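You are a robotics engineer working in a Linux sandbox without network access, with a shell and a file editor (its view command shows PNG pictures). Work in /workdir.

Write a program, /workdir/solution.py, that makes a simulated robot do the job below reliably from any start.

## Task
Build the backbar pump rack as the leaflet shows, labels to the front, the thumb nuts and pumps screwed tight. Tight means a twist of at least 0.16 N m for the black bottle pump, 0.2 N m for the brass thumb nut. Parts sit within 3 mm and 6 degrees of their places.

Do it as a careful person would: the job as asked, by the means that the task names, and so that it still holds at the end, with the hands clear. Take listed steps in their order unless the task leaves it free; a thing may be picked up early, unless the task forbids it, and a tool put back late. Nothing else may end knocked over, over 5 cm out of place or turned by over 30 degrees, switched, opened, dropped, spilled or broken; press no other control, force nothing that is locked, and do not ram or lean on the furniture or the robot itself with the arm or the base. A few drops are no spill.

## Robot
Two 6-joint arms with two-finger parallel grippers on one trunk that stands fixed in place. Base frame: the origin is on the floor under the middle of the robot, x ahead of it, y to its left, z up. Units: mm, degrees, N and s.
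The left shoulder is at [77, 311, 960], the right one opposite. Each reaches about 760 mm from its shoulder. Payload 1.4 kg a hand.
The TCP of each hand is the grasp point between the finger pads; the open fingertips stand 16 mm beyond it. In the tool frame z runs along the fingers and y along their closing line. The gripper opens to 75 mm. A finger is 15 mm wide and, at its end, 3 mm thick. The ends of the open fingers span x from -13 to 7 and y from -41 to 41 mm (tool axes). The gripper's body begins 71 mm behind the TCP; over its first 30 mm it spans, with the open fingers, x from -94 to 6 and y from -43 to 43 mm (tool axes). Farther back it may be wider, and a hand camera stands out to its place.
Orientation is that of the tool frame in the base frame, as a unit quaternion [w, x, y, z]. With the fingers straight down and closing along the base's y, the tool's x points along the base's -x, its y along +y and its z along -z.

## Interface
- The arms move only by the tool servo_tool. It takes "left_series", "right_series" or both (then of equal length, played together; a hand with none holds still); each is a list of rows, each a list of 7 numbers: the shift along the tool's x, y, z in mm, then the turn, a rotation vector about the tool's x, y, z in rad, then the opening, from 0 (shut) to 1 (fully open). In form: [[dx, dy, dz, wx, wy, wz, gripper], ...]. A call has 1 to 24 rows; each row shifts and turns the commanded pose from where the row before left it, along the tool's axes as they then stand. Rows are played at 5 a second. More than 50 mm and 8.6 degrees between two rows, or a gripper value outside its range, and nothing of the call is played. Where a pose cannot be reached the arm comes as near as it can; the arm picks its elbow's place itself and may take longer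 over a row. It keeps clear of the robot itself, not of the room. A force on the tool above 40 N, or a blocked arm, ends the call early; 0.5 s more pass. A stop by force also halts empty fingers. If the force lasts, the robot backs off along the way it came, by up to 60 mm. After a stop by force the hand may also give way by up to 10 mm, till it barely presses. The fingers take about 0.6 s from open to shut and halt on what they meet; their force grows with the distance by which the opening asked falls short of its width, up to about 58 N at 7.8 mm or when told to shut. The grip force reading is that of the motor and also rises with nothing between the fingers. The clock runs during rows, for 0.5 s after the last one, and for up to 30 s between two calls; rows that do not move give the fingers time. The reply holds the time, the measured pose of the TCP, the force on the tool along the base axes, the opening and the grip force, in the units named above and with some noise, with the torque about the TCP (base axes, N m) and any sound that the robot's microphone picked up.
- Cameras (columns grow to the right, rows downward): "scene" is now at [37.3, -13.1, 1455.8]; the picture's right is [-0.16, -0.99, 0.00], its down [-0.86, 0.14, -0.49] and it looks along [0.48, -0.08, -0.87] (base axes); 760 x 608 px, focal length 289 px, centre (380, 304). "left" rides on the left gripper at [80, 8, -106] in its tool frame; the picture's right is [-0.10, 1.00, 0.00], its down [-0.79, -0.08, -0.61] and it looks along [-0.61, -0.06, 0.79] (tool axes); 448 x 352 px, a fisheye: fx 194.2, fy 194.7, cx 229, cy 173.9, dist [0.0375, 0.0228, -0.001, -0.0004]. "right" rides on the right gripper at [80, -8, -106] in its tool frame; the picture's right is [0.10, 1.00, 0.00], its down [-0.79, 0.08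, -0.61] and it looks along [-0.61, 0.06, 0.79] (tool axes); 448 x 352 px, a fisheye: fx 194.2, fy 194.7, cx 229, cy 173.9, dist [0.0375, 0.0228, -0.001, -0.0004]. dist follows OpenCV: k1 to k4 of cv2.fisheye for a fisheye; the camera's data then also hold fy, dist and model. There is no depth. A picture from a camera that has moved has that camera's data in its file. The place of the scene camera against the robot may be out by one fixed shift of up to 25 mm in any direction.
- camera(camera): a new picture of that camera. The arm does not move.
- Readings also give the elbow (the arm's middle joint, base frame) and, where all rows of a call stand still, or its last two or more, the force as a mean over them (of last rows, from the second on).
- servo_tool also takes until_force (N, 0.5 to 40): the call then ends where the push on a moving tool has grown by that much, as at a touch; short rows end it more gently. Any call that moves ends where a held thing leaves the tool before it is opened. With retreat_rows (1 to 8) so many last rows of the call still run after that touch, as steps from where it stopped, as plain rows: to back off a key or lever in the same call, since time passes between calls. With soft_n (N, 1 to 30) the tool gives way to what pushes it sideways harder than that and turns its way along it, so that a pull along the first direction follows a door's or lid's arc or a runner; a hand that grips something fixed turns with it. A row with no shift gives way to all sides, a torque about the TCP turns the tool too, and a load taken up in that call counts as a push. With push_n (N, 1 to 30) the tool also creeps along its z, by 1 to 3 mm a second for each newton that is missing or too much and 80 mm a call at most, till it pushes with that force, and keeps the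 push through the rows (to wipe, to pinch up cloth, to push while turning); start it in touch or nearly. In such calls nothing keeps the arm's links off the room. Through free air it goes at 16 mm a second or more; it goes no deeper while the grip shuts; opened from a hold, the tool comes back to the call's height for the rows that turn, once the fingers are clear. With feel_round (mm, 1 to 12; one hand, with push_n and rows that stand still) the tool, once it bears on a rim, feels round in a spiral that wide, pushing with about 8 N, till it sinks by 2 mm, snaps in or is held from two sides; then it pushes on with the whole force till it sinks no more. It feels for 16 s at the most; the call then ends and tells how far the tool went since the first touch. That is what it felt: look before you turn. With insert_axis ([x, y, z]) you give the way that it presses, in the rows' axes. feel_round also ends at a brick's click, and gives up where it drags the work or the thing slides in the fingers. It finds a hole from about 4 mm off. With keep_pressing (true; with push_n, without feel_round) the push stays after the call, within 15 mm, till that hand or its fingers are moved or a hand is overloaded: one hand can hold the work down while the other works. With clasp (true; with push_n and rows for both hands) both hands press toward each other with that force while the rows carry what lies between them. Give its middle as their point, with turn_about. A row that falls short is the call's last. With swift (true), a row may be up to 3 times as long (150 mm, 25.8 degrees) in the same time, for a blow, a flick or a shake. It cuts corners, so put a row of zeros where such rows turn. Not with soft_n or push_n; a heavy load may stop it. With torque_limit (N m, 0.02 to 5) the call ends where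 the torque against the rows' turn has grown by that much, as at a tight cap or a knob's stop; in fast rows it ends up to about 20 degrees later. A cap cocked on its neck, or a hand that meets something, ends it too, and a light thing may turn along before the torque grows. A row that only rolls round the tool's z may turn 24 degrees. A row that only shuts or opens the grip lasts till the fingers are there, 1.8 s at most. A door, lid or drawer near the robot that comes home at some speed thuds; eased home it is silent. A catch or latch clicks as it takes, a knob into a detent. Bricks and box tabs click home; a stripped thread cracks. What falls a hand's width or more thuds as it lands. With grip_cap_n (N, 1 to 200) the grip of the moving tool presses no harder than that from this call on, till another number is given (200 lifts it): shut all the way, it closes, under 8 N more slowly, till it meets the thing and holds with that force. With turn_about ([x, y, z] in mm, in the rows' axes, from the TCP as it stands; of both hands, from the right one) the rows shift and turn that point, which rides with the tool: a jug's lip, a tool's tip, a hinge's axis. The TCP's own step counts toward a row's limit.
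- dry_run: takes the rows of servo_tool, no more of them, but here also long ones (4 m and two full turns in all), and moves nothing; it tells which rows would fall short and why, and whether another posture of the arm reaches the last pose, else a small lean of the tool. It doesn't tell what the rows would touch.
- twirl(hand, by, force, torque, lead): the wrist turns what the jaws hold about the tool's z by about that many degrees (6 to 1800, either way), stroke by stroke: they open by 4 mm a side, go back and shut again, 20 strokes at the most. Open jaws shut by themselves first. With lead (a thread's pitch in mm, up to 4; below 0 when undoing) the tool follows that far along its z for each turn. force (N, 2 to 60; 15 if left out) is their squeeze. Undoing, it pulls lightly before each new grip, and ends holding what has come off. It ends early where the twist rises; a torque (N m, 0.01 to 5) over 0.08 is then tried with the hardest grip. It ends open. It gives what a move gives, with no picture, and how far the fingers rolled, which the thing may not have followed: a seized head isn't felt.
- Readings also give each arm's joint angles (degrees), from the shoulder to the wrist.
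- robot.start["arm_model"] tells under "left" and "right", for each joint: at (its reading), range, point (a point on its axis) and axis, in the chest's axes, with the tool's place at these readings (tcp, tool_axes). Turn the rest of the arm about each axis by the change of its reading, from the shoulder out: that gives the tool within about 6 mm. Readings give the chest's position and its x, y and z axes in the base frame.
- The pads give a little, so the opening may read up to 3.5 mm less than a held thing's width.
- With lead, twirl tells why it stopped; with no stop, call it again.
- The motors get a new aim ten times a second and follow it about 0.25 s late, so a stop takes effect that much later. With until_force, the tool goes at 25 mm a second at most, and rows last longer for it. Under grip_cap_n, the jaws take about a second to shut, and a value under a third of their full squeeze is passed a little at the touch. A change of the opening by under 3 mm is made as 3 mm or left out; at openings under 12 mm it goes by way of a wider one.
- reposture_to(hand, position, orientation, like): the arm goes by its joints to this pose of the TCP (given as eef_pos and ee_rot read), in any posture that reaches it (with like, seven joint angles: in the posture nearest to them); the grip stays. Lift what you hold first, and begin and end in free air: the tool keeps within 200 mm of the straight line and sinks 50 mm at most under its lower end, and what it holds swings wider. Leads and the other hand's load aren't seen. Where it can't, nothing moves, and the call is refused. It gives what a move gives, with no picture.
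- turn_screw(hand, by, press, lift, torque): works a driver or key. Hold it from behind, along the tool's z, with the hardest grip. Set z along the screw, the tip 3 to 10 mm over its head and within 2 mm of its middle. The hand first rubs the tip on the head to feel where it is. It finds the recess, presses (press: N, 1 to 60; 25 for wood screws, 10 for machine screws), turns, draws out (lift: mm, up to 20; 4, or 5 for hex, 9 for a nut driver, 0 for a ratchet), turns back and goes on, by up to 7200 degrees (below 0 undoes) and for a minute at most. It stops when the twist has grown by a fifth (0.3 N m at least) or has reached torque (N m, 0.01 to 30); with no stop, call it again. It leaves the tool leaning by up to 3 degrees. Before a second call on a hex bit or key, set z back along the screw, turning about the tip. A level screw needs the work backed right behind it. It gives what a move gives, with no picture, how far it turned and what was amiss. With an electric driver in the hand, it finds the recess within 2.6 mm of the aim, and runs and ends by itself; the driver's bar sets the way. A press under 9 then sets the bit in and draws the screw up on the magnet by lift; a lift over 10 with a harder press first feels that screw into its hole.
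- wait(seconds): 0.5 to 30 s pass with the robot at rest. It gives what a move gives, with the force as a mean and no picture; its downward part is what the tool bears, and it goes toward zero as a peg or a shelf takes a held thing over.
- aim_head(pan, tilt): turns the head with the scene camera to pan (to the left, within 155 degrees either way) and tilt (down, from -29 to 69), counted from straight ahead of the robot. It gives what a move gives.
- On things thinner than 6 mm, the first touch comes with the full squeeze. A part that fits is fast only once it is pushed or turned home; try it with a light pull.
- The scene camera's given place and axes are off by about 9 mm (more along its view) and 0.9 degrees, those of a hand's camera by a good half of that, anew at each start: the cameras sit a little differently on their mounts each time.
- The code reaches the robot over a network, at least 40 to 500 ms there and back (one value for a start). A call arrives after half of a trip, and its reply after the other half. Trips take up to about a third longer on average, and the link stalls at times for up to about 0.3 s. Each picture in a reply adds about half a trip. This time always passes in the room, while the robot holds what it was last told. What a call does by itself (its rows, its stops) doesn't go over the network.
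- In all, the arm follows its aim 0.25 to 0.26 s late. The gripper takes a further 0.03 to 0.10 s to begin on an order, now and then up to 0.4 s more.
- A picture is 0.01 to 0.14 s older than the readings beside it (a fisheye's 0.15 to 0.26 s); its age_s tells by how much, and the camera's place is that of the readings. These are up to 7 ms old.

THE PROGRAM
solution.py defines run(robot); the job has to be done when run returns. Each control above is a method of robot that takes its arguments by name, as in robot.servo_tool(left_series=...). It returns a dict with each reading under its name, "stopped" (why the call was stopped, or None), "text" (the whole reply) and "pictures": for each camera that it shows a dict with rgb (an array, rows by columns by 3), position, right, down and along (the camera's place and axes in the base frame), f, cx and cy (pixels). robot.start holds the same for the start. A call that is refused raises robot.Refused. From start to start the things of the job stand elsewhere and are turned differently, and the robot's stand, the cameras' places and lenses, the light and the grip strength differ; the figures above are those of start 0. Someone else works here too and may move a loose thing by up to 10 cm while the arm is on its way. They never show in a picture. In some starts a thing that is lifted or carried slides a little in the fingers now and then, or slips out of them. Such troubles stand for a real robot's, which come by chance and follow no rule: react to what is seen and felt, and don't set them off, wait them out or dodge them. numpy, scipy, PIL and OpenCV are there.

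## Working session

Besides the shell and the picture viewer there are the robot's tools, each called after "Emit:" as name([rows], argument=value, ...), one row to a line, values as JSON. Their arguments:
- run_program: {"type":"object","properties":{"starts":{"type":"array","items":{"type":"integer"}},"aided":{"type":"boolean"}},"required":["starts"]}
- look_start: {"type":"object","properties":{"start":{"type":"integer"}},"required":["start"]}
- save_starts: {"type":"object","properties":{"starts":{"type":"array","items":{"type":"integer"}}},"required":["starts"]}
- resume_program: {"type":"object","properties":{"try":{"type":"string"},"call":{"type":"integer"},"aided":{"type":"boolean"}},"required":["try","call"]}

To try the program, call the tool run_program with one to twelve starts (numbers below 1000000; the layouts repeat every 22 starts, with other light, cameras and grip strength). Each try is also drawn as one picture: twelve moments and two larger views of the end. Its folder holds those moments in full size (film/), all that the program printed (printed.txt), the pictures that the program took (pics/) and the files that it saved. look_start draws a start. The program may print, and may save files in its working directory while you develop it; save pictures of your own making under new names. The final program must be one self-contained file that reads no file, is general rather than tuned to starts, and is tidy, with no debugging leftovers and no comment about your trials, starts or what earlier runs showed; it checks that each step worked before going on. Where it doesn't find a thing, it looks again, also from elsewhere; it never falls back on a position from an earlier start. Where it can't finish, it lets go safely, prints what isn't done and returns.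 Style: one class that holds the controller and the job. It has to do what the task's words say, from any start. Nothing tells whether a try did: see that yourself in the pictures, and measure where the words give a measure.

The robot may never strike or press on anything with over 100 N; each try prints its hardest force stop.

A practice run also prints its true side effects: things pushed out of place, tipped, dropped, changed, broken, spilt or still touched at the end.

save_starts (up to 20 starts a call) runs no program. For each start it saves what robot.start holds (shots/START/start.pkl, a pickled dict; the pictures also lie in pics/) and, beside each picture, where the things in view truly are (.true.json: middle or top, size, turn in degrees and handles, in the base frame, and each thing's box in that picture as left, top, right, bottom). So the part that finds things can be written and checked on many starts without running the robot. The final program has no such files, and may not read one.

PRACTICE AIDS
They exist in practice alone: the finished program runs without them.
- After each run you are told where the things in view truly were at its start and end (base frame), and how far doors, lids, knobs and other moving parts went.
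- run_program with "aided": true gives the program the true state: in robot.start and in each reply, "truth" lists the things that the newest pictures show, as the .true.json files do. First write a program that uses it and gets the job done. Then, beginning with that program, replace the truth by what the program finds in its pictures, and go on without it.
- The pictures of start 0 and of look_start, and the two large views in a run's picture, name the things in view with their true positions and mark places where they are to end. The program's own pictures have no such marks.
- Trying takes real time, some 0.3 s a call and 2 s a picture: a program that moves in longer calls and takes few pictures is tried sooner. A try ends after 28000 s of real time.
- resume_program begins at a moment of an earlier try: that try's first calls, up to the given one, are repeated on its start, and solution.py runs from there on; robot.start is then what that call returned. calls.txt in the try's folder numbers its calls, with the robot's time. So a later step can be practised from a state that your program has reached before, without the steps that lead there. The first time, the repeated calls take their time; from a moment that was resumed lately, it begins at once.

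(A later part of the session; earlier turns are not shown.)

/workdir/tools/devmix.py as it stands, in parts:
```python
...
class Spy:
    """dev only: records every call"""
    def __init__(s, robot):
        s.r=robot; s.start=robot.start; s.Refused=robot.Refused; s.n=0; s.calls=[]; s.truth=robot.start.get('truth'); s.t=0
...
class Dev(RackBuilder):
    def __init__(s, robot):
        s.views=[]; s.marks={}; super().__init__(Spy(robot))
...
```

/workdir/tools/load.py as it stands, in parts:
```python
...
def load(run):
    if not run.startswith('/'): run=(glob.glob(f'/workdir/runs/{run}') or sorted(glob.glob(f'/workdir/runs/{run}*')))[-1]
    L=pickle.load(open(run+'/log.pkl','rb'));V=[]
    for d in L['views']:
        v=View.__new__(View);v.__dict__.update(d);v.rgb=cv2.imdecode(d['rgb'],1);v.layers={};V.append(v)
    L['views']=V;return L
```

```bash
cd /workdir && cat src/30_shapes.py; cat tools/devmix.py tools/ex8.py tools/ex9.py build.sh
```

```text
# ------------------------------------------------------------------ shapes

PRINTED = -1e-6  # in place of a radius: the edge of something printed on its first face


class Shape:
    """Convex solids for hiding and bumping, and samples along the edges for fitting.

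    A sample is a point, its edge's direction, the two faces that meet there and the edge's radius.
    """

    def __init__(self, colour=None):
        self.colour, self.samples, self.wires = colour, np.zeros((0, 13)), []
        self.solids, self.bounds, self.skin = np.zeros((0, 10, 4)), np.zeros((0, 2, 3)), np.zeros((0, 3))

    @staticmethod
    def count(length):
        return int(np.ceil(1.3 * np.sqrt(length)))

    def solid(self, corners):
        corners = np.array(corners, float)
        planes = np.unique(ConvexHull(corners).equations.round(4) * [1, 1, 1, -1] + 0.0, axis=0)
        self.solids = np.r_[self.solids, np.resize(planes, (1, 10, 4))]
        self.bounds = np.r_[self.bounds, [[corners.min(0), corners.max(0)]]]
        touches = np.abs(corners @ planes[:, :3].T - planes[:, 3]) < 0.1
        lines = [np.linspace(corners[a], corners[b], 2 + int(np.linalg.norm(corners[a] - corners[b]) / 8))[1:-1]
                 for a, b in np.argwhere(np.triu(touches.astype(int) @ touches.T, 1) >= 2)]
        self.wires.append(np.concatenate([corners] + lines))
        self.skin = np.concatenate(self.wires)
        return self

    def block(self, *spans):
        return self.solid(list(itertools.product(*spans)))

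    def prism(self, x, y, zs, radius):
        ring = apply(turn(2, np.arange(8) * 45.0 + 22.5), 1.04 * radius * X)
        return self.solid(np.r_[ring + [x, y, zs[0]], ring + [x, y, zs[1]]])

    def edge(self, points, direction, face, other, radius=0.0):
        columns = np.broadcast_arrays(points, direction, face, other)
        self.samples = np.r_[self.samples, np.c_[np.hstack(columns), np.full(len(points), radius)]]
        return self

    def line(self, start, end, face, other, radius=0.0):
        start, end = np.asarray(start, float), np.asarray(end, float)
        count = self.count(np.linalg.norm(end - start))
        points = start + (np.arange(count)[:, None] + 0.5) / count * (end - start)
        return self.edge(points, unit(end - start), face, other, radius)

    def outline(self, *spans, radius=0.0, corner=0.0, sense=1, axes=(0, 1, 2), ends=(0, 1)):
        """Edges of a box; radius rounds them all, corner the upright ones; sense -1 makes it a recess."""
        spans = np.array(spans, float)
        for axis in axes:
            i, j = (axis + 1) % 3, (axis + 2) % 3
            rounding, short = (max(radius, corner), radius) if axis == 2 else (radius, max(radius, corner))
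            for a, b in itertools.product((0, 1), repeat=2):
                if axis == 2 or (a if i == 2 else b) in ends:
                    faces = np.eye(3)[[i, j]] * [[2 * a - 1], [2 * b - 1]]
                    middle = spans[[i, j], [a, b]] @ np.abs(faces) - rounding * faces.sum(0)
                    start, end = middle + np.outer(spans[axis] + [short, -short], np.eye(3)[axis])
                    self.line(start, end, *(faces * [sense, sense, 1]), rounding)
        return self

    def box(self, *spans, **rounding):
        return self.block(*spans).outline(*spans, **rounding)

    def recess(self, xs, ys, top):
        return self.outline(xs, ys, (top, top), sense=-1, axes=(0, 1), ends=(1,))

    def rim(self, x, y, z, radius, face=1, sense=1):
        out = apply(turn(2, np.linspace(0, 360, 2 * self.count(6 * radius), endpoint=False)), X)
        return self.edge([x, y, z] + radius * out, np.cross(Z, out), face * Z, sense * out)

    def rod(self, x, y, zs, radius, rims=(0, 1)):
        for way in (1, -1):
            self.line(*[[x, y, z] for z in zs[::way]], 0 * Z, 0 * Z, radius)
        for end in rims:
            self.rim(x, y, zs[end], radius, 2 * end - 1)
        return self.prism(x, y, zs, radius)


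class Part:
    """A thing with a shape and a pose."""

    def __init__(self, name, shape, pose):
        self.name, self.shape, self.pose = name, shape, pose

    def planes(self, grown=0.0):
        planes = self.shape.solids.copy()
        planes[..., :3] = planes[..., :3] @ self.pose[:3, :3].T
        planes[..., 3] += planes[..., :3] @ self.pose[:3, 3] + grown
        return planes


def about(middle, size):
    return middle - size / 2, middle + size / 2


# The parts' frames lie under their middles, with the axes of the rack when they are in place:
# x to the back, y to the left, z up.
COLOURS = ("purple", "orange", "green")
PITCH, POST_Y = 72.0, 123.0
POCKET_X, PAN_X, SLOT_X = 42.0, -23.0, -66.3
BASE_TOP, BLOCK_TOP, RAIL_TOP, POST_TOP, STUD_TOP = 6.9, 28.2, 18.8, 108.1, 122.0
NECK_TOP, PLATE, TUBE = 122.6, 4.6, 96.0
STAND_TOP, STAND_PITCH, REST_TOP, HOLDER_FLOOR = 103.0, 75.0, 14.0, 5.0
LEAFLET_LEAN, TABLE_SKIN = 30.0, 4.2


def rack_shape():
    shape = Shape("grey").box((-75, 75), (-135, 135), (0, BASE_TOP))
    shape.box(about(POCKET_X, 60.4), about(0, 208.2), (BASE_TOP, BLOCK_TOP))
    shape.box(about(SLOT_X + 0.2, 16.2), about(0, 207.8), (BASE_TOP, RAIL_TOP))
    for y in (-PITCH, 0, PITCH):
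        shape.recess(about(POCKET_X, 49.5), about(y, 49.5), BLOCK_TOP)
        shape.recess(about(SLOT_X, 6.4), about(y, 51.3), RAIL_TOP)
    for side in (-1, 1):
        shape.rod(POCKET_X, side * POST_Y, (BASE_TOP, POST_TOP), 7, rims=(1,))
        shape.rod(POCKET_X, side * POST_Y, (POST_TOP, STUD_TOP), 2.3, rims=(1,))
        for x, y in ((28.6, 85), (-28.6, 85), (0, 104.1)):
            shape.prism(PAN_X + x, side * y, (BASE_TOP, 15.7), 2.5)
    return shape


def bottle_shape(colour):
    shape = Shape(colour).box(about(0, 46.4), about(0, 46.4), (0, 96.9), radius=3.5)
    for side in (-1, 1):
        corners = [(side * 23.4, y, z) for y, z in ((-18, 33.5), (18, 33.5), (18, 83.8), (-18, 83.8))]
        for start, end, inward in zip(corners, corners[1:] + corners[:1], (Z, -Y, -Z, Y)):
            shape.line(start, end, side * X, inward, PRINTED)
    return shape.rod(0, 0, (99.3, NECK_TOP), 11.3, rims=(1,)).rim(0, 0, NECK_TOP, 9.6, sense=-1)


def keeper_shape():
    shape = Shape("grey").box(about(0, 40), about(0, 270), (0, PLATE))
    for y, radius in ((-POST_Y, 3.4), (-PITCH, 13.2), (0, 13.2), (PITCH, 13.2), (POST_Y, 3.4)):
        shape.rim(0, y, PLATE, radius, sense=-1)
    return shape


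def pump_shape():
    shape = Shape("black").rod(0, 0, (0, 17.8), 16).rod(0, 0, (19.5, 24.2), 9, rims=(1,))
    shape.rod(0, 0, (24.2, 33.4), 4.5, rims=()).rod(0, 0, (33.4, 42), 11.3)
    return shape.box((-27.7, -11), about(0, 7.6), (35.3, 41.6), radius=1).prism(0, 0, (-TUBE, 0), 2)


def pan_shape():
    shape = Shape("black").outline(about(0, 48.6), about(0, 199), (0, 15.6), radius=1, corner=3)
    for side in (-1, 1):
        shape.block(about(side * 23, 2.6), about(0, 199), (0, 15.6))
        shape.block(about(0, 48.6), about(side * 98.2, 2.6), (0, 15.6))
    return shape.block(about(0, 46), about(0, 196), (0, 2))


def grate_shape():
    shape = Shape("grey").outline(about(0, 39.8), about(0, 187.6), (10.1, 10.1), axes=(0, 1), ends=(1,))
    return shape.block(about(0, 39.8), about(0, 187.6), (0, 10.1)).rod(0, 0, (10.1, 24.7), 6.2)


def stand_shape():
    shape = Shape("wood").box(about(0, 226), about(0, 46), (STAND_TOP - 5, STAND_TOP))
    for side in (-1, 1):
        shape.block(about(side * 110, 6), about(0, 46), (0, STAND_TOP - 5))
    return shape


def leaflet_shape():
    shape, tip = Shape("white").outline((0, 0), about(0, 421), (3, 306), axes=(1, 2)), turn(1, LEAFLET_LEAN)
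    shape.samples[:, :12] = (shape.samples[:, :12].reshape(-1, 3) @ tip[:3, :3].T).reshape(-1, 12)
    return shape.solid([(x, y, z) for x, z in ((0, 0), (153, 265), (160, 265), (160, 0)) for y in (-210, 210)])


SHAPES = {"rack": rack_shape(), "keeper": keeper_shape(), "pump": pump_shape(), "pan": pan_shape(),
          "grate": grate_shape(), "stand": stand_shape(), "leaflet": leaflet_shape(),
          "nut": Shape("brass").rod(0, 0, (0, 13), 12.9).rim(0, 0, 13, 3.05, sense=-1),
          "holder": Shape("wood").box(about(0, 32), about(0, 224), (0, 16)),
          "rest": Shape("wood").block(about(0, 44), about(0, 212), (0, REST_TOP - 0.5)),
          "table": Shape().block((-260, 380), about(0, 900), (-40, 0)),
          **{f"{colour} bottle": bottle_shape(colour) for colour in COLOURS},
          **{f"{colour} tag": Shape(colour).box(about(0, 4.6), about(0, 49.6), (0, 36)) for colour in COLOURS}}


@functools.lru_cache(maxsize=200)
def gripper_shape(opening, margin=0.0):
    """Fingers, body, wrist and camera in the tool's frame; all but the fingers are grown by margin."""
    shape = Shape("black")
    sections = ((16, -4, 7, 2.5), (-12, -26, 7.5, 7), (-68, -78, 8, 29))  # z, least and most x, thickness
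    for side in (-1, 1):
        for pair in (sections[:2], sections[1:]):
            shape.solid([(x, side * (opening / 2 + y), z) for z, *xs, thick in pair for x in xs for y in (0, thick)])
    grown = np.array([-margin, margin])
    shape.block(*(np.array([(-94, 6), (-46, 46), (-100, -65)]) + grown))
    shape.block(*(np.array([(-75, -13), (-31, 31), (-220, -100)]) + grown))
    if margin:
        shape.block(*(np.array([(-13, 78), (-14, 14), (-130, -116)]) + grown))
        cube = list(itertools.product(*(np.array([(-12, 12), (-20, 20), (-12, 12)]) + grown)))
        shape.solid(apply(shift(87, 0, -116) @ turn(1, -37.6), cube))
    return shape


def finger_outline():
    """The silhouette of the open fingers and the wrist, as the hand's own camera sees it."""
    shape = Shape("black")
    outer = np.array([(7.15, 39.6, 14), (7.35, 44.2, -12.75), (8, 58.8, -49.7)])
    inner = np.array([(-4.85, 37.1, 13), (-16.5, 37.3, 0.95), (-51.6, 39.35, -40)])
    for side in (-1, 1):
        for corners, facing in ((outer, side), (inner, -side)):
            for start, end in zip(corners, corners[1:]):
                shape.line(start * [1, side, 1], end * [1, side, 1], X, facing * Y)
        shape.line((7.15, side * 37.5, 13.8), (7.15, side * 38.5, 13.8), X, Z)
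        shape.line(*[(-43.1, 0, z) for z in (-95, -125)[::side]], 0 * Z, 0 * Z, 28.2)
    return shape


def depth_in(points, planes):
    """The least distance of points from solids; it is negative inside one."""
    if not len(points) or not len(planes):
        return np.inf
    flat = planes.transpose(1, 0, 2).reshape(-1, 4).astype(np.float32)
    return float((flat[:, :3] @ points.T.astype(np.float32) - flat[:, 3:]).reshape(10, -1).max(0).min())


def clearance(moving, poses, obstacles, enough=25.0, floor=True):
    """For each pose of the tool, the gap between parts that ride with it and the table or the obstacles."""
    skin = np.concatenate([apply(p.pose, p.shape.skin) for p in moving])
    planes = np.concatenate([p.planes() for p in moving])
    others = np.concatenate([apply(p.pose, p.shape.skin) for p in obstacles])
    solids = np.concatenate([p.planes() for p in obstacles])
    middle = np.concatenate([apply(p.pose, p.shape.bounds.mean(1)) for p in obstacles])
    half = np.concatenate([np.ptp(p.shape.bounds, axis=1) / 2 @ np.abs(p.pose[:3, :3]).T for p in obstacles]) + enough
    low, high, gaps = skin.min(0) - enough, skin.max(0) + enough, []
    for pose in poses:
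        points, local = apply(pose, skin), apply(inverse(pose), others)
        near = np.all((middle + half > points.min(0)) & (middle - half < points.max(0)), 1)
        top = (middle + half)[near, 2].max(initial=0)
        gaps.append(min(enough, points[:, 2].min() if floor else enough, depth_in(points[points[:, 2] < top], solids[near]),
                        depth_in(local[np.all((local > low) & (local < high), 1)], planes)))
    return np.array(gaps)




import pickle, time, traceback, os, glob
np.set_printoptions(precision=2, suppress=True, linewidth=170)
class Spy:
    """dev only: records every call"""
    def __init__(s, robot):
        s.r=robot; s.start=robot.start; s.Refused=robot.Refused; s.n=0; s.calls=[]; s.truth=robot.start.get('truth'); s.t=0
    def __getattr__(s, name):
        def f(**kw):
            r=getattr(s.r,name)(**kw); s.n+=1
            if r.get('truth'): s.truth=r['truth']
            s.t=r.get('time_s',s.t)
            s.calls.append((s.n,name,kw,{k:v for k,v in r.items() if k not in('pictures','text','truth')}))
            extra=[l[:200] for l in r['text'].split('\n') if name!='camera' and l.strip() and not l.startswith(('time_s','left_','right_','chest','head pan'))]
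            if r.get('stopped') or extra: log('   [call',s.n,'stopped:',r.get('stopped'),extra,']')
            return r
        return f
LOG=[None]
def log(*a):
    if LOG[0] is None: LOG[0]=open('log.txt','w')
    print(*[x.round(2) if isinstance(x,np.ndarray) else round(float(x),2) if isinstance(x,(float,np.floating)) else x for x in a],file=LOG[0],flush=True)
def slim(v):
    return {k:(cv2.imencode('.png',x)[1] if k=='rgb' else copy.deepcopy(x)) for k,x in v.__dict__.items()}
def fat(d):
    v=View.__new__(View);v.__dict__.update(d);v.rgb=cv2.imdecode(d['rgb'],1);return v
class Dev(RackBuilder):
    def __init__(s, robot):
        s.views=[]; s.marks={}; super().__init__(Spy(robot))
    def look(s, *a, **k):
        v=super().look(*a, **k); s.note(v); return v
    def note(s,v):
        v.call=s.robot.n; v.truth=s.robot.truth; s.views.append(v)
    def say(s,*w): log('%d %.0f'%(s.robot.n,s.robot.t),*w)
    def mark(s,name,**k):
        s.marks[name]=(s.robot.n,s.getstate(),k);log('MARK',name,'call',s.robot.n)
    def restore(s,run,name):
        L=pickle.load(open(f'/workdir/runs/{run}/log.pkl','rb'));n,S,k=L['marks'][name];s.setstate(S);s.robot.n=n;return k
    def true(s,name):
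        return [t for t in s.robot.truth if name in t['name']]
    def save(s):
        pickle.dump(dict(views=[slim(v) for v in s.views],calls=s.robot.calls,state=s.getstate(),marks=s.marks),open('log.pkl','wb'))
    def getstate(s):
        st={k:x for k,x in s.__dict__.items() if k not in('robot','reply','views','marks','parts','held')}
        st['friction']={h:f.__dict__ for h,f in s.friction.items()}
        enc=lambda p:p and {**p.__dict__,'shape':next(k for k,x in SHAPES.items() if x is p.shape)}
        return copy.deepcopy((st,{k:enc(p) for k,p in s.parts.items()},{k:enc(p) for k,p in s.held.items()},{k:x for k,x in s.reply.items() if k not in('pictures','text')}))
    def setstate(s,S):
        def dec(d):
            if not d: return None
            p=Part.__new__(Part);p.__dict__.update(d);p.shape=SHAPES[d['shape']];return p
        fr=s.friction;s.__dict__.update(S[0]);[fr[h].__dict__.update(f) for h,f in S[0].get('friction',{}).items()];s.friction=fr;s.parts={k:dec(d) for k,d in S[1].items()};s.held={k:dec(d) for k,d in S[2].items()};s.reply=S[3]
def run(robot):
    d=Dev(robot)
    try: job(d)
    finally: d.save(); log('cpu',time.process_time(),'robot',d.robot.t,'calls',d.robot.n)
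def two(*p): return [shift(*p),shift(*p)@turn(2,180)]
def job(d):
    d.survey();d.mark('surveyed')
    for c,y in zip(COLOURS,(72,0,-72)): d.put(c+' bottle',two(POCKET_X,y,BASE_TOP),['rack']);d.mark(c)
    d.put('keeper',[shift(POCKET_X,0,POST_TOP+r/4)@turn(1,-r)@turn(2,a) for r in (0,6,12) for a in (0,180)],['rack']);d.mark('keeper')
    log(d.true('keeper'))
    seat=shift(POCKET_X,POST_Y,POST_TOP+PLATE);name='nut 1'
    hand,grips=d.sweep(name,seat);log('sweep',hand,len(grips),yaw_of(grips[0]@turn(2,180)),180-lean_of(grips[0]))
    hand,goal=d.take(name,list(seat@turn(2,np.arange(0,360,30))));d.mark('nut taken',hand=hand,goal=goal)
    d.travel(hand,shift(z=24)@goal@inverse(d.held[hand].pose))
    d.hover(hand,shift(z=13)@goal,['rack'],.6);d.mark('nut hover',hand=hand,goal=goal);log(d.true('nut'))
    d.lower(hand,goal,9.3);d.look(hand);log(d.true('nut'))
def job(d):
    run,mark=('013_start18','orange bottle hover 1') if d.robot.start['right_opening']<40 else ('013_start0','green bottle hover 0')
    k=d.restore(run,mark);hand,goal=k['hand'],k['goal'];held=d.held[hand]
    d.friction[hand].forget(.5)
    d.move_part(hand,shift(z=42)@goal);log('tr',d.trailing(hand),d.read_joints(hand))
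    d.resync(hand);log('resync',d.trailing(hand),d.read_joints(hand))
    rng=np.random.default_rng(0);rec=[]
    for i in range(24):
        g=shift(*rng.uniform(-3,3,2),38)@goal
        d.move_part(hand,shift(*rng.uniform(-4,4,2),12)@g,6)
        d.move_part(hand,g,4);m0=to_twist(inverse(g)@d.carried(hand));n=d.robot.n
        v=d.look(hand);v.rec=(d.read_joints(hand),d.trailing(hand),d.friction[hand].heading.copy())
        ok=d.settle(hand,g@inverse(held.pose),held.pose[:3,3],(.5,.5,1.5),tries=5,relax=(1,.3)[i%2]);m1=to_twist(inverse(g)@d.carried(hand));n=d.robot.n-n-1
        v=d.look(hand);v.rec=(d.read_joints(hand),d.trailing(hand),d.friction[hand].heading.copy())
        d.move_part(hand,shift(z=-7)@g,2.5);m2=to_twist(inverse(shift(z=-7)@g)@d.carried(hand))
        log('R',i%2,m0[:3],n,ok,m1[:3],m2[:3],d.friction[hand].band.T.ravel())
#!/bin/bash
# build.sh            -> final solution.py ;  build.sh exp.py -> dev version with job(d)
cd /workdir
if [ $# -eq 0 ]; then cat src/*.py > solution.py; else cat src/*.py tools/devmix.py "$@" > solution.py; fi
cat src/*.py > tools/lib.py
python3 -m py_compile solution.py
```

```bash
cd /workdir && cat src/20_camera.py src/40_fitting.py
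```

```text
# ------------------------------------------------------------------ cameras

class View:
    """A picture with its lens and the pose of its camera."""

    def __init__(self, picture, hand=None):
        self.rgb, self.hand = np.ascontiguousarray(picture["rgb"], np.uint8), hand
        self.focal = np.array([picture["f"], picture.get("fy", picture["f"])])
        self.centre = np.array([picture["cx"], picture["cy"]])
        self.fisheye = picture.get("dist")
        left, _, right = np.linalg.svd(np.array([picture["right"], picture["down"], picture["along"]], float).T)
        self.pose = shift(*picture["position"])
        self.pose[:3, :3] = left @ right
        self.joints = self.opening = self.mount = None

    @property
    def blind(self):
        """The solids of the camera's own gripper."""
        if self.mount is None:
            return np.zeros((0, 10, 4))
        return Part("gripper", gripper_shape(round(self.opening)), self.pose @ inverse(self.mount)).planes(1.2)

    def _stretch(self, angle):
        return 1 + sum(k * angle ** (2 * i + 2) for i, k in enumerate(self.fisheye))

    def lens(self, points):
        """Pixels of points given in the camera's frame."""
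        if self.fisheye is None:
            scale = 1 / np.maximum(points[..., 2], 1e-3)
        else:
            radius = np.hypot(points[..., 0], points[..., 1]) + 1e-9
            angle = np.arctan2(radius, points[..., 2])
            scale = angle * self._stretch(np.minimum(angle, 1.6)) / radius
        return points[..., :2] * scale[..., None] * self.focal + self.centre

    def project(self, points):
        return self.lens((np.asarray(points, float) - self.pose[:3, 3]) @ self.pose[:3, :3])

    def bearings(self, pixels):
        """Unit rays through pixels, in the camera's frame."""
        plane = (np.asarray(pixels, float) - self.centre) / self.focal
        radius = np.linalg.norm(plane, axis=-1, keepdims=True) + 1e-9
        angle = np.arctan(radius)
        if self.fisheye is not None:
            for _ in range(10):
                angle = radius / self._stretch(angle)
        return np.concatenate([plane * np.sin(angle) / radius, np.cos(angle)], -1)

    def on_level(self, pixels, height):
        rays = self.bearings(pixels) @ self.pose[:3, :3].T
        return self.pose[:3, 3] + rays * (height - self.pose[2, 3]) / np.minimum(rays[..., 2:], -1e-3)

    def inside(self, pixels, border=3):
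        height, width = self.rgb.shape[:2]
        ok = np.all((pixels >= border) & (pixels <= [width - 1 - border, height - 1 - border]), -1)
        if self.fisheye is not None:
            ok &= np.linalg.norm(pixels - self.centre, axis=-1) < LENS_CIRCLE - border
        return ok

    def open_sight(self, known=()):
        """1 where the picture shows the room, 0 where it shows known parts, the camera's own gripper or nothing."""
        height, width = self.rgb.shape[:2]
        pixels = np.stack(np.meshgrid(np.arange(2, width, 4), np.arange(2, height, 4)), -1).reshape(-1, 2)
        clear = self.inside(pixels) & ~hidden(apply(self.pose, 500 * self.bearings(pixels)), self.pose[:3, 3], self.blind)
        clear = cv2.resize(clear.reshape(height // 4, -1).astype(np.float32), (width, height), interpolation=cv2.INTER_NEAREST)
        for part in known:
            for points in part.shape.wires:
                local = apply(inverse(self.pose) @ part.pose, points)
                if local[:, 2].min() > 0:
                    cv2.fillConvexPoly(clear, cv2.convexHull(np.rint(self.lens(local).clip(-2000, 2000)).astype(np.int32)), 0)
        return clear


LENS_CIRCLE = 226


def find_features(view, mask):
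    sift = cv2.SIFT_create(1200, contrastThreshold=0.015, enable_precise_upscale=True)
    points, codes = sift.detectAndCompute(cv2.cvtColor(view.rgb, cv2.COLOR_RGB2GRAY), mask.astype(np.uint8))
    if codes is None:
        return np.zeros((0, 2)), np.zeros((0, 128), np.float32)
    pixels = np.array([p.pt for p in points])
    first = np.unique(pixels.round(2), axis=0, return_index=True)[1]
    return pixels[first], np.sqrt(codes[first] / codes[first].sum(1, keepdims=True))


def match_features(first, second):
    """Index pairs of features that are each other's clear best."""
    if min(len(first), len(second)) < 2:
        return np.zeros((0, 2), int)
    gap = np.sqrt(np.maximum(2 - 2 * first @ second.T, 0))
    best, two = gap.argmin(1), np.partition(gap, 1, axis=1)
    clear = (two[:, 0] < 0.78 * two[:, 1]) & (gap.argmin(0)[best] == np.arange(len(best)))
    return np.c_[np.flatnonzero(clear), best[clear]]


def landmarks(views, pixels, matches, tolerance):
    """Chains matches into points in space; gives the points and rows of view, point, pixel."""
    first = np.r_[0, np.cumsum([len(p) for p in pixels])]
    owner = np.repeat(np.arange(len(views)), np.diff(first))
    rays = np.concatenate([v.bearings(p) @ v.pose[:3, :3].T for v, p in zip(views, pixels)])
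    eyes = np.array([v.pose[:3, 3] for v in views])[owner]
    a, b = np.concatenate([m + first[[i, j]] for (i, j), m in matches.items()]).T
    meet = np.abs(np.sum(unit(np.cross(eyes[b] - eyes[a], rays[a])) * rays[b], 1)) < tolerance
    graph = sparse.coo_matrix((np.ones(meet.sum()), (a[meet], b[meet])), (len(rays),) * 2)
    count, chain = sparse.csgraph.connected_components(graph, directed=False)
    across = np.eye(3) - rays[:, :, None] * rays[:, None]
    normal, pull = np.tile(1e-9 * np.eye(3), (count, 1, 1)), np.zeros((count, 3, 1))
    np.add.at(normal, chain, across)
    np.add.at(pull, chain, across @ eyes[:, :, None])
    points = np.linalg.solve(normal, pull)[..., 0]
    depth = np.sum((points[chain] - eyes) * rays, 1)
    miss = np.linalg.norm(np.cross(points[chain] - eyes, rays), axis=1)
    size = np.bincount(chain)
    good = size >= 3
    good &= np.bincount(np.unique(np.c_[chain, owner], axis=0)[:, 0]) == size
    good[chain[(depth < 60) | (depth > 8000) | (miss > 1.2 * tolerance * depth)]] = False
    used = good[chain]
    return points[good], owner[used], (np.cumsum(good) - 1)[chain[used]], np.concatenate(pixels)[used]


def reduce_bundle(views, points, seen_in, seen_point, seen_at):
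    """Normal equations for steps of the cameras, and a function that lets the points follow them."""
    poses = np.array([v.pose for v in views])[seen_in]
    local = np.einsum("nji,nj->ni", poses[:, :3, :3], points[seen_point] - poses[:, :3, 3])
    nudged = local[:, None] + np.r_[np.zeros((1, 3)), 0.01 * np.eye(3)]
    pixels = np.zeros((len(local), 4, 2))
    for i, view in enumerate(views):
        pixels[seen_in == i] = view.lens(nudged[seen_in == i])
    miss = seen_at - pixels[:, 0]
    error = np.linalg.norm(miss, axis=1)
    weight = 1 / (0.35 * np.hypot(1, error / max(0.4, 2 * np.median(error))))
    slope = (pixels[:, 1:] - pixels[:, :1]).transpose(0, 2, 1) / 0.01 * weight[:, None, None]
    miss = (miss * weight[:, None]).ravel()

    def blocks(values, column, columns):
        size = (2 * len(values), values.shape[2] * columns)
        return sparse.bsr_matrix((values, column, np.arange(len(values) + 1)), size).tocsr()

    by_camera = blocks(np.concatenate([-slope, np.radians(np.cross(slope, local[:, None]))], 2), seen_in, len(views))
    slope = slope @ poses[:, :3, :3].transpose(0, 2, 1)
    by_point = blocks(slope, seen_point, len(points))
    own = np.zeros((len(points), 3, 3))
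    np.add.at(own, seen_point, slope.transpose(0, 2, 1) @ slope)
    own += 1e-5 * np.trace(own, axis1=1, axis2=2)[:, None, None] * np.eye(3)
    own = sparse.bsr_matrix((np.linalg.inv(own), np.arange(len(points)), np.arange(len(points) + 1))).tocsr()
    mixed, pull = by_camera.T @ by_point, by_point.T @ miss

    def follow(step):
        move = (own @ (pull - mixed.T @ step)).reshape(-1, 3)
        limit = 0.4 * np.linalg.norm(points - poses[:, :3, 3].mean(0), axis=1, keepdims=True)
        return points + move * np.minimum(1, limit / (np.linalg.norm(move, axis=1, keepdims=True) + 1e-9))

    normal = (by_camera.T @ by_camera - mixed @ own @ mixed.T).toarray()
    return normal, by_camera.T @ miss - mixed @ (own @ pull), follow, np.median(error)


# ------------------------------------------------------------------ fitting shapes to pictures

BLOOM = 0.58  # pixels by which a bright face eats into a black one


def ramp(value, start, end):
    return np.clip((value - start) / (end - start), 0, 1)


def likeness(rgb, colour):
    """How well pixels go with a colour, from 0 to 1."""
    red, green, blue = np.moveaxis(np.log(rgb.astype(np.float32) + 6), -1, 0)
    warm, cool = red - green, blue - green
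    if colour == "purple":
        return ramp(cool, -0.05, 0.25) * ramp(warm, 0.08, 0.22)
    if colour == "green":
        return ramp(warm, 0.0, -0.25) * ramp(cool, -0.1, -0.25)
    if colour == "orange":
        return ramp(warm - cool, 0.72, 1.0) * ramp(warm, 0.27, 0.35)
    if colour == "brass":
        return np.maximum(ramp(cool + 1.5 * warm, -0.1, -0.3) * ramp(warm, -0.15, -0.05), 0.5 * ramp(green, 5.4, 5.5))
    if colour == "wood":
        return ramp(warm - cool, 0.25, 0.45)
    grey = ramp(np.hypot(warm, cool), 0.3, 0.17)
    if colour == "black":
        return ramp(green, 4.9, 4.4) * np.maximum(grey, ramp(green, 4.1, 3.6))
    return grey * (ramp(green, 4.3, 4.9) if colour == "white" else ramp(green, 3.7, 4.2))


def hidden(points, eye, planes, own=False):
    """Whether solids lie between points and the eye; own solids don't hide what lies in them."""
    if not len(planes) or not len(points):
        return np.zeros(len(points), bool)
    flat = planes.reshape(-1, 4).astype(np.float32)
    outside = points.astype(np.float32) @ flat[:, :3].T - flat[:, 3]
    rate = unit(eye - points).astype(np.float32) @ flat[:, :3].T
    meet = (-outside / np.where(np.abs(rate) < 1e-6, 1e-6, rate)).reshape(len(points), *planes.shape[:2])
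    entering = (rate <= -1e-6).reshape(meet.shape)
    enter, leave = np.where(entering, meet, -1e6).max(2), np.where(entering, 1e6, meet).min(2)
    distance = np.linalg.norm(eye - points, axis=1, keepdims=True)
    return np.any((enter < leave) & ((enter if own else leave) > 0.8) & (enter < distance) & (leave < distance), 1)


def contour(part, view, blockers):
    """The part's edges that the view should show: points, pixels, outward pixel normals, pixels per mm."""
    samples, eye = part.shape.samples, view.pose[:3, 3]
    direction, face, other = (samples[:, i:i + 3] @ part.pose[:3, :3].T for i in (3, 6, 9))
    axis, radius = apply(part.pose, samples[:, :3]), samples[:, 12]
    out = unit(np.cross(direction, eye - axis))
    out *= np.where(np.sum(out * (face * (radius[:, None] >= 0) + other), 1, keepdims=True) < 0, -1, 1)
    facing = [np.sum(f * unit(eye - axis - radius[:, None] * f), 1) for f in (face, other)]
    shows = np.select([radius > 0, radius < 0], [facing[0] * facing[1] <= 0, facing[0] > 0.25], np.maximum(*facing) > 0.05)
    slope = np.clip(radius / np.linalg.norm(np.cross(direction, eye - axis), axis=1), 0, 0.9)[:, None]
    toward = unit(eye - axis - direction * np.sum(direction * (eye - axis), 1, keepdims=True))
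    points = axis + radius[:, None] * (out * np.sqrt(1 - slope ** 2) + toward * slope)
    pixels = view.project(points)
    index = np.flatnonzero(shows & view.inside(pixels))
    index = index[~hidden(points[index], eye, part.planes(-0.3), own=True)]
    others = [b.planes(-0.3) for b in blockers if b is not part] + [view.blind]
    index = index[~hidden(points[index], eye, np.concatenate(others))]
    points, pixels = points[index], pixels[index]
    motion = np.stack([view.project(points + 0.05 * e) - pixels for e in np.eye(3)], -1) / 0.05
    along = np.einsum("nij,nj->ni", motion, direction[index])
    normal = unit(along[:, ::-1] * [1, -1])
    gain = np.einsum("ni,nij->nj", normal, motion)
    sign = np.where(np.sum(gain * out[index], 1, keepdims=True) < 0, -1, 1)
    return index, points, pixels, normal * sign, gain * sign


def edge_strength(view, pixels, normal, reach, colour):
    """How much of an edge there is at half-pixel steps across each sample."""
    steps = np.arange(-2 * reach - 4, 2 * reach + 5)[None, :, None] / 2
    across = (pixels[:, None] + steps * normal[:, None]).astype(np.float32)
    along = (normal[:, None, ::-1] * [1, -1]).astype(np.float32)
    rgb = view.rgb.astype(np.float32)
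    profile = sum(cv2.remap(rgb, across + k * along, None, cv2.INTER_CUBIC, borderMode=cv2.BORDER_REPLICATE)
                  for k in (-1.1, 0, 1.1)).clip(0) / 3
    slope = 2 * np.sqrt(np.mean(ndimage.gaussian_filter1d(profile, 1.1, axis=1, order=1) ** 2, 2))[:, 4:-4]
    peak = np.ones(slope.shape, bool)
    peak[:, [0, -1]] = False
    peak[:, 1:-1] = (slope[:, 1:-1] >= slope[:, :-2]) & (slope[:, 1:-1] > slope[:, 2:])
    before, after = np.roll(slope, 1, 1), np.roll(slope, -1, 1)
    place = steps[:, 4:-4, 0] + 0.25 * (before - after) / np.minimum(before + after - 2 * slope, -1e-6)
    light = profile.mean(2) + 1
    place += BLOOM * (light[:, 7:-1] - light[:, 1:-7]) / (light[:, 7:-1] + light[:, 1:-7])
    gate = likeness(profile, colour) if colour else np.ones(light.shape)
    gate = (0.15 + 0.85 * np.maximum(gate[:, 1:-7], gate[:, 2:-6])) * view.inside(across[:, 4:-4])
    return np.where(peak, place, 0), peak * gate * slope ** 2 / (slope ** 2 + 7 ** 2) * (slope > 2.5)


def fit(loose, parts, views, blockers=(), rounds=3):
    """Moves what is loose till the parts' edges lie on those in the views.

    loose lists groups as (parts or views, the frame they move in, spread of that twist).
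    Gives for each part the share and the number of its samples that were found, and the twists' doubt.
    """
    spread = np.concatenate([group[2] for group in loose]) + 1e-4
    state, random = np.zeros(len(spread)), np.random.default_rng(0)
    for stage in range(rounds):
        sights = [(part, view, *contour(part, view, list(parts) + list(blockers))) for part in parts for view in views]
        sights = [s for s in sights if len(s[2])]
        if not sights:
            return np.zeros(len(parts)), np.zeros(len(parts)), spread
        slope = np.concatenate([np.hstack([
            (any(part is m for m in members) - any(view is m for m in members))
            * np.c_[gain @ frame[:3, :3], np.radians(np.cross(points - frame[:3, 3], gain)) @ frame[:3, :3]]
            for members, frame, _ in loose]) for part, view, _, points, _, _, gain in sights])
        width = np.percentile(np.linalg.norm(slope * spread, axis=1), 80) if stage == 0 else 0
        reach = int(np.clip(2.5 * width + 3, 3 if stage > 1 else 5, 40))
        place, strength = map(np.concatenate, zip(*[
            edge_strength(view, pixels, normal, reach, part.shape.colour) for part, view, _, _, pixels, normal, _ in sights]))
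        step = search(slope, strength, spread, width, random) if width > 0.8 else np.zeros(len(spread))
        for blur in (1.2, 1.0, 0.8, 0.6, 0.5, 0.5):
            miss = place - (slope @ step)[:, None]
            belief = strength * np.exp(-0.5 * (miss / blur) ** 2)
            best = belief.argmax(1)[:, None]
            weight, miss = (np.take_along_axis(a, best, 1)[:, 0] for a in (belief, miss))
            normal = slope.T @ (weight[:, None] * slope) + np.diag(spread ** -2)
            step += np.linalg.solve(normal, slope.T @ (weight * miss) - (state + step) / spread ** 2)
        state += step
        for (members, frame, _), twist in zip(loose, step.reshape(-1, 6)):
            for member in members:
                member.pose = frame @ from_twist(twist) @ inverse(frame) @ member.pose
    owner = np.concatenate([np.full(len(s[2]), [p is s[0] for p in parts].index(True)) for s in sights])
    found = np.bincount(owner, (strength * (np.abs(place - (slope @ step)[:, None]) < 0.9)).max(1), len(parts))
    return found / np.maximum(np.bincount(owner, minlength=len(parts)), 1), found, np.sqrt(np.diag(np.linalg.inv(normal)))


def search(slope, strength, spread, width, random):
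    """The step that puts most samples on edges, by drawing ever closer round the best so far."""
    rows = random.permutation(len(slope))[:400]
    slope, strength, middle = slope[rows], strength[rows], strength.shape[1] // 2
    steps, scale = random.normal(size=(1500, len(spread))) * spread, 1.0
    while True:
        blur = max(0.7, 0.3 * width * scale)
        table = strength.copy()
        for k in range(1, int(5 * blur)):
            near = strength[:, k:], strength[:, :-k]
            for into, source in zip((table[:, :-k], table[:, k:]), near):
                np.maximum(into, source * np.exp(-0.125 * (k / blur) ** 2), out=into)
        table[:, [0, -1]] = table.mean(1, keepdims=True)
        column = np.clip(np.rint(2 * steps @ slope.T).astype(int) + middle, 0, 2 * middle)
        score = table[np.arange(len(rows)), column].sum(1) - np.sum((steps / spread) ** 2, 1) * len(rows) / 400
        best = steps[np.argsort(-score)[:25]]
        if width * scale < 0.5:
            return best[0]
        scale *= 0.55
        steps = np.r_[best, np.repeat(best, 24, 0) + random.normal(size=(600, len(spread))) * spread * scale * 0.5]


def tint(points, views, colour, blockers):
    """How well each point goes with a colour, over the views that show it, and how much was seen of it."""
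    planes = [b.planes(-0.5) for b in blockers]
    total, weights = np.zeros((2, len(points)))
    for view in views:
        pixels, eye = view.project(points), view.pose[:3, 3]
        seen = np.flatnonzero(view.inside(pixels))
        seen = seen[~hidden(points[seen], eye, np.concatenate(planes + [view.blind]))]
        column, row = np.rint(pixels[seen]).astype(int).T
        weight = 1e5 / np.sum((points[seen] - eye) ** 2, 1)
        total[seen] += weight * likeness(view.rgb[row, column], colour)
        weights[seen] += weight
    return total / (weights + 0.01), weights


def grid(*axes):
    return np.array(list(itertools.product(*map(np.atleast_1d, axes))), float)


@functools.cache
def template(shape):
    """Points within a shape, and points in a band round it, by which to know it from above."""
    if shape is SHAPES["rack"]:
        along, across = np.linspace(-128, 128, 14), np.linspace(-68, 68, 7)
        return grid(across, along, 8), np.r_[grid(across, (-146, 146), 8), grid((-88, 110), along, 8)]
    if shape is SHAPES["leaflet"]:
        tip, heights = turn(1, LEAFLET_LEAN), (30, 90, 150, 280)
        return (apply(tip, grid(0, np.linspace(-198, 198, 9), heights)),
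                apply(tip, np.r_[grid(0, (-224, 224), heights), grid(0, np.linspace(-198, 198, 6), 325)]))
    random = np.random.default_rng(0)
    bounds = shape.bounds[shape.bounds[:, 1, 2] > 1]
    low, high = bounds[:, 0].min(0), bounds[:, 1].max(0)
    flat = high[2] < 30
    points = random.uniform(low - [10, 10, 0], high + [10, 10, 0], (6000, 3))
    points[:, 2] = min(high[2], 12) - 1 if flat else np.clip(np.round(points[:, 2] / 15) * 15, 15, high[2] - 4)
    outside = (points @ shape.solids[..., :3].transpose(0, 2, 1) - shape.solids[:, None, :, 3]).max(2).min(0)
    within = np.all((points[:, :2] > low[:2]) & (points[:, :2] < high[:2]), 1)
    return points[within if flat else outside < 0][:80], points[~within & (outside > 3)][:80]


def guesses(views, shape, height, known, middle, reach, yaws, count=4, cell=4):
    """The likeliest upright poses of a shape at a height, by its colour in what the known parts leave of the views."""
    inner, outer = (points + height * Z for points in template(shape))
    margin = int(np.linalg.norm(np.r_[inner, outer][:, :2], axis=1).max() / cell) + 2
    size = (2 * np.asarray(reach) / cell).astype(int) + 1
    xs, ys = (middle[i] - reach[i] + cell * np.arange(-margin, size[i] + margin) for i in (0, 1))
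    masks = [(likeness(view.rgb, shape.colour), view.open_sight(known)) for view in views]

    @functools.cache
    def level(z):
        cells = np.stack(np.broadcast_arrays(xs[:, None], ys, z), -1).astype(np.float32)
        total, weights = 0.01, 0.1
        for view, (like, clear) in zip(views, masks):
            pixels = view.project(cells).astype(np.float32)
            weight = cv2.remap(clear, pixels, None, cv2.INTER_NEAREST) * 1e5 / np.sum((cells - view.pose[:3, 3]) ** 2, -1)
            total, weights = total + weight * cv2.remap(like, pixels, None, cv2.INTER_LINEAR), weights + weight
        return (total / weights).astype(np.float32)

    def mean_at(points):
        cells = np.rint(points[:, :2] / cell).astype(int) + margin
        return sum(level(round(z))[i:i + size[0], j:j + size[1]] for (i, j), z in zip(cells, points[:, 2])) / len(points)

    score = np.array([mean_at(apply(turn(2, yaw), inner)) - mean_at(apply(turn(2, yaw), outer)) for yaw in yaws])
    found, apart = [], int(24 / cell)
    for _ in range(count):
        k, i, j = np.unravel_index(score.argmax(), score.shape)
        found.append((score[k, i, j], flat_pose(xs[i + margin], ys[j + margin], height, yaws[k])))
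        score[:, max(i - apart, 0):i + apart + 1, max(j - apart, 0):j + apart + 1] = -1
    return found
```

```bash
cd /workdir && python3 - <<'E'
import re
s=open('tools/devmix.py').read()
s=s.replace("""        s.views=[]; s.marks={}; super().__init__(Spy(robot))
""","""        s.views=[]; s.marks={}; spy=Spy(robot)
        if 'left' not in (spy.start.get('pictures') or {}) or 'right' not in spy.start['pictures']:
            old=pickle.load(open('/workdir/shots/0/start.pkl','rb'));spy.start={**old,**spy.start,'pictures':old['pictures']}
        super().__init__(spy)
""")
open('tools/devmix.py','w').write(s)
E
./build.sh tools/ex9.py; ls runs; grep MARK runs/013_start18/log.txt; sed -n 105,112p runs/013_start18/calls.txt | cut -c1-150
```

```text
002_start1
004_start13
005_start1
005_start13
005_start8
006_start1
006_start13
007_start13
008_start13
009_start13
010_start7
011_start0
011_start18
011_start5
012_start0
012_start1
013_start0
013_start1
013_start18
014_start18
MARK surveyed call 41
MARK purple bottle hover 0 call 70
MARK purple call 75
MARK orange bottle hover 0 call 94
MARK orange bottle hover 1 call 108
MARK orange bottle hover 2 call 121
MARK orange call 126
MARK green bottle hover 0 call 153
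MARK green call 158
MARK keeper hover 0 call 176
MARK keeper call 181
105 171.1 s servo_tool
106 171.9 s servo_tool
107 172.7 s servo_tool
108 172.8 s camera
109 174.5 s servo_tool
110 176.9 s servo_tool
111 179.1 s servo_tool
112 179.2 s camera
```

Emit:
resume_program(try="013_start18", call=108, aided=true)

```text
start 18: the program ran to its end; ended at 358 s after 209 calls; force stops 0; side effects: conditioner flask is still touched; picture: runs/015_start18/film.png
truly, at the start (base frame, mm): purple backbar bottle middle [676.0, -77.0, 801.0], turned -148.0 degrees; purple name tag middle [408.0, -282.0, 763.0], turned -149.0 degrees; orange backbar bottle middle [664.0, -308.0, 801.0], turned -120.0 degrees; orange name tag middle [346.0, -318.0, 763.0], turned -149.0 degrees; green backbar bottle middle [524.0, -146.0, 801.0], turned -10.0 degrees; green name tag middle [470.0, -245.0, 763.0], turned -149.0 degrees; white keeper plate middle [346.0, -510.0, 756.0], turned -44.0 degrees; black drip pan middle [272.0, -609.0, 748.0], turned -19.0 degrees; steel drip grate middle [189.0, -693.0, 752.0], turned 140.0 degrees; black bottle pump middle [620.0, -128.0, 816.0], turned -135.0 degrees; black bottle pump middle [673.0, -181.0, 816.0], turned -135.0 degrees; black bottle pump middle [726.0, -234.0, 816.0], turned -135.0 degrees; brass thumb nut middle [197.0, -498.0, 746.0], turned -149.0 degrees; brass thumb nut middle [143.0, -480.0, 746.0], turned -151.0 degrees; wooden tag holder middle [408.0, -282.0, 748.0], turned -149.0 degrees; wooden plate rest middle [346.0, -510.0, 747.0], turned -134.0 degrees
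truly, at the end (base frame, mm): purple backbar bottle middle [568.0, -374.0, 809.0], turned -134.0 degrees; purple name tag middle [408.0, -282.0, 763.0], turned -149.0 degrees; orange backbar bottle middle [519.0, -420.0, 839.0], turned -132.0 degrees; orange name tag middle [346.0, -318.0, 763.0], turned -149.0 degrees; green backbar bottle middle [524.0, -146.0, 801.0], turned -10.0 degrees; green name tag middle [470.0, -245.0, 763.0], turned -149.0 degrees; white keeper plate middle [346.0, -510.0, 756.0], turned -44.0 degrees; black drip pan middle [272.0, -609.0, 748.0], turned -19.0 degrees; steel drip grate middle [189.0, -693.0, 752.0], turned 140.0 degrees; black bottle pump middle [620.0, -128.0, 816.0], turned -135.0 degrees; black bottle pump middle [673.0, -181.0, 816.0], turned -135.0 degrees; black bottle pump middle [726.0, -234.0, 816.0], turned -135.0 degrees; steel pump rack middle [487.0, -395.0, 801.0], turned -135.0 degrees; leaflet middle [618.0, -597.0, 873.0], turned -134.0 degrees; wooden tag holder middle [408.0, -282.0, 748.0], turned -149.0 degrees; wooden plate rest middle [346.0, -510.0, 747.0], turned -134.0 degrees
```

```bash
cd /workdir; grep -v nudge runs/015_start18/log.txt | cut -c1-220 | head -60
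```

```text
   [call 109 stopped: None ["right joints allow a turn about the tool's z of: [120.0, -120.0]"] ]
tr [-0.16 -1.23 -0.72  0.5  -0.44 -0.42] [-16.64  16.91 112.03   2.52  87.93   0.05]
resync [-0.05 -0.31 -0.25  0.13 -0.31 -0.11] [-16.5   16.91 112.23   2.31  88.29   0.16]
   [call 111 stopped: None ["right joints allow a turn about the tool's z of: [120.0, -120.0]"] ]
   [call 112 stopped: None ["right joints allow a turn about the tool's z of: [120.0, -120.0]"] ]
   [call 114 stopped: None ["right joints allow a turn about the tool's z of: [120.0, -120.0]"] ]
   [call 115 stopped: None ["right joints allow a turn about the tool's z of: [120.0, -120.0]"] ]
   [call 116 stopped: None ["right joints allow a turn about the tool's z of: [120.0, -120.0]"] ]
   [call 117 stopped: None ["right joints allow a turn about the tool's z of: [120.0, -120.0]"] ]
   [call 118 stopped: None ["right joints allow a turn about the tool's z of: [120.0, -120.0]"] ]
   [call 120 stopped: None ["right joints allow a turn about the tool's z of: [120.0, -120.0]"] ]
R 0 [-5.25 -1.03 -4.99] 5 False [1.68 0.02 0.65] [4.25 1.08 2.44] [-0.1  -0.36 -0.3  -0.53 -0.08  0.04  0.2   0.87  0.55  0.74  0.53  0.43]
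   [call 121 stopped: None ["right joints allow a turn about the tool's z of: [120.0, -120.0]"] ]
   [call 122 stopped: None ["right joints allow a turn about the tool's z of: [120.0, -120.0]"] ]
   [call 124 stopped: None ["right joints allow a turn about the tool's z of: [120.0, -120.0]"] ]
   [call 125 stopped: None ["right joints allow a turn about the tool's z of: [120.0, -120.0]"] ]
   [call 126 stopped: None ["right joints allow a turn about the tool's z of: [120.0, -120.0]"] ]
   [call 127 stopped: None ["right joints allow a turn about the tool's z of: [120.0, -120.0]"] ]
   [call 129 stopped: None ["right joints allow a turn about the tool's z of: [120.0, -120.0]"] ]
R 1 [1.53 1.31 0.64] 4 True [-0.36 -0.33  0.09] [ 0.25  0.98 -0.64] [-0.08 -0.29 -0.42 -0.09 -0.16 -0.    0.21  0.84  0.63  0.76  0.52  0.42]
   [call 130 stopped: None ["right joints allow a turn about the tool's z of: [120.0, -120.0]"] ]
   [call 131 stopped: None ["right joints allow a turn about the tool's z of: [120.0, -120.0]"] ]
   [call 134 stopped: None ["right joints allow a turn about the tool's z of: [120.0, -120.0]"] ]
R 0 [-0.24 -0.27  0.95] 0 True [-0.24 -0.27  0.95] [-0.2  -0.05  0.58] [-0.   -0.27 -0.28 -0.35 -0.03  0.03  0.2   0.84  0.64  0.77  0.51  0.42]
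   [call 135 stopped: None ["right joints allow a turn about the tool's z of: [120.0, -120.0]"] ]
   [call 136 stopped: None ["right joints allow a turn about the tool's z of: [120.0, -120.0]"] ]
   [call 138 stopped: None ["right joints allow a turn about the tool's z of: [120.0, -120.0]"] ]
   [call 139 stopped: None ["right joints allow a turn about the tool's z of: [120.0, -120.0]"] ]
   [call 140 stopped: None ["right joints allow a turn about the tool's z of: [120.0, -120.0]"] ]
   [call 141 stopped: None ["right joints allow a turn about the tool's z of: [120.0, -120.0]"] ]
   [call 142 stopped: None ["right joints allow a turn about the tool's z of: [120.0, -120.0]"] ]
   [call 144 stopped: None ["right joints allow a turn about the tool's z of: [120.0, -120.0]"] ]
R 1 [ 0.96 -0.58 -0.39] 5 False [-0.41  1.26  0.14] [ 1.51 -0.18  0.71] [ 0.02 -0.37 -0.38 -0.15 -0.06 -0.13  0.2   0.87  0.58  0.74  0.49  0.45]
   [call 145 stopped: None ["right joints allow a turn about the tool's z of: [120.0, -120.0]"] ]
   [call 146 stopped: None ["right joints allow a turn about the tool's z of: [120.0, -120.0]"] ]
   [call 148 stopped: None ["right joints allow a turn about the tool's z of: [120.0, -120.0]"] ]
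   [call 149 stopped: None ["right joints allow a turn about the tool's z of: [120.0, -120.0]"] ]
   [call 150 stopped: None ["right joints allow a turn about the tool's z of: [120.0, -120.0]"] ]
   [call 152 stopped: None ["right joints allow a turn about the tool's z of: [120.0, -120.0]"] ]
R 0 [0.2  1.63 0.41] 3 True [ 0.14  0.25 -1.21] [-0.65 -0.66  0.73] [-0.12 -0.39 -0.23 -0.12 -0.15 -0.18  0.2   0.86  0.61  0.77  0.48  0.43]
   [call 153 stopped: None ["right joints allow a turn about the tool's z of: [120.0, -120.0]"] ]
   [call 154 stopped: None ["right joints allow a turn about the tool's z of: [120.0, -120.0]"] ]
   [call 156 stopped: None ["right joints allow a turn about the tool's z of: [120.0, -120.0]"] ]
   [call 157 stopped: None ["right joints allow a turn about the tool's z of: [120.0, -120.0]"] ]
   [call 159 stopped: None ["right joints allow a turn about the tool's z of: [120.0, -120.0]"] ]
R 1 [-0.79 -0.6  -0.86] 2 True [ 0.35 -0.32 -0.28] [-1.26 -0.04 -2.75] [-0.12 -0.37 -0.24 -0.07 -0.15 -0.18  0.2   0.85  0.58  0.74  0.48  0.43]
   [call 160 stopped: None ["right joints allow a turn about the tool's z of: [120.0, -120.0]"] ]
   [call 161 stopped: None ["right joints allow a turn about the tool's z of: [120.0, -120.0]"] ]
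   [call 163 stopped: None ["right joints allow a turn about the tool's z of: [120.0, -120.0]"] ]
   [call 164 stopped: None ["right joints allow a turn about the tool's z of: [120.0, -120.0]"] ]
   [call 165 stopped: None ["right joints allow a turn about the tool's z of: [120.0, -120.0]"] ]
   [call 166 stopped: None ["right joints allow a turn about the tool's z of: [120.0, -120.0]"] ]
   [call 167 stopped: None ["right joints allow a turn about the tool's z of: [120.0, -120.0]"] ]
   [call 169 stopped: None ["right joints allow a turn about the tool's z of: [120.0, -120.0]"] ]
R 0 [-2.01 -0.06 -0.9 ] 5 True [ 0.47  0.33 -0.23] [1.05 0.03 0.75] [-0.11 -0.36  0.01 -0.44 -0.25 -0.18  0.2   0.84  0.54  0.66  0.48  0.43]
   [call 170 stopped: None ["right joints allow a turn about the tool's z of: [120.0, -120.0]"] ]
   [call 171 stopped: None ["right joints allow a turn about the tool's z of: [120.0, -120.0]"] ]
   [call 173 stopped: None ["right joints allow a turn about the tool's z of: [120.0, -120.0]"] ]
   [call 174 stopped: None ["right joints allow a turn about the tool's z of: [120.0, -120.0]"] ]
   [call 175 stopped: None ["right joints allow a turn about the tool's z of: [120.0, -120.0]"] ]
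```

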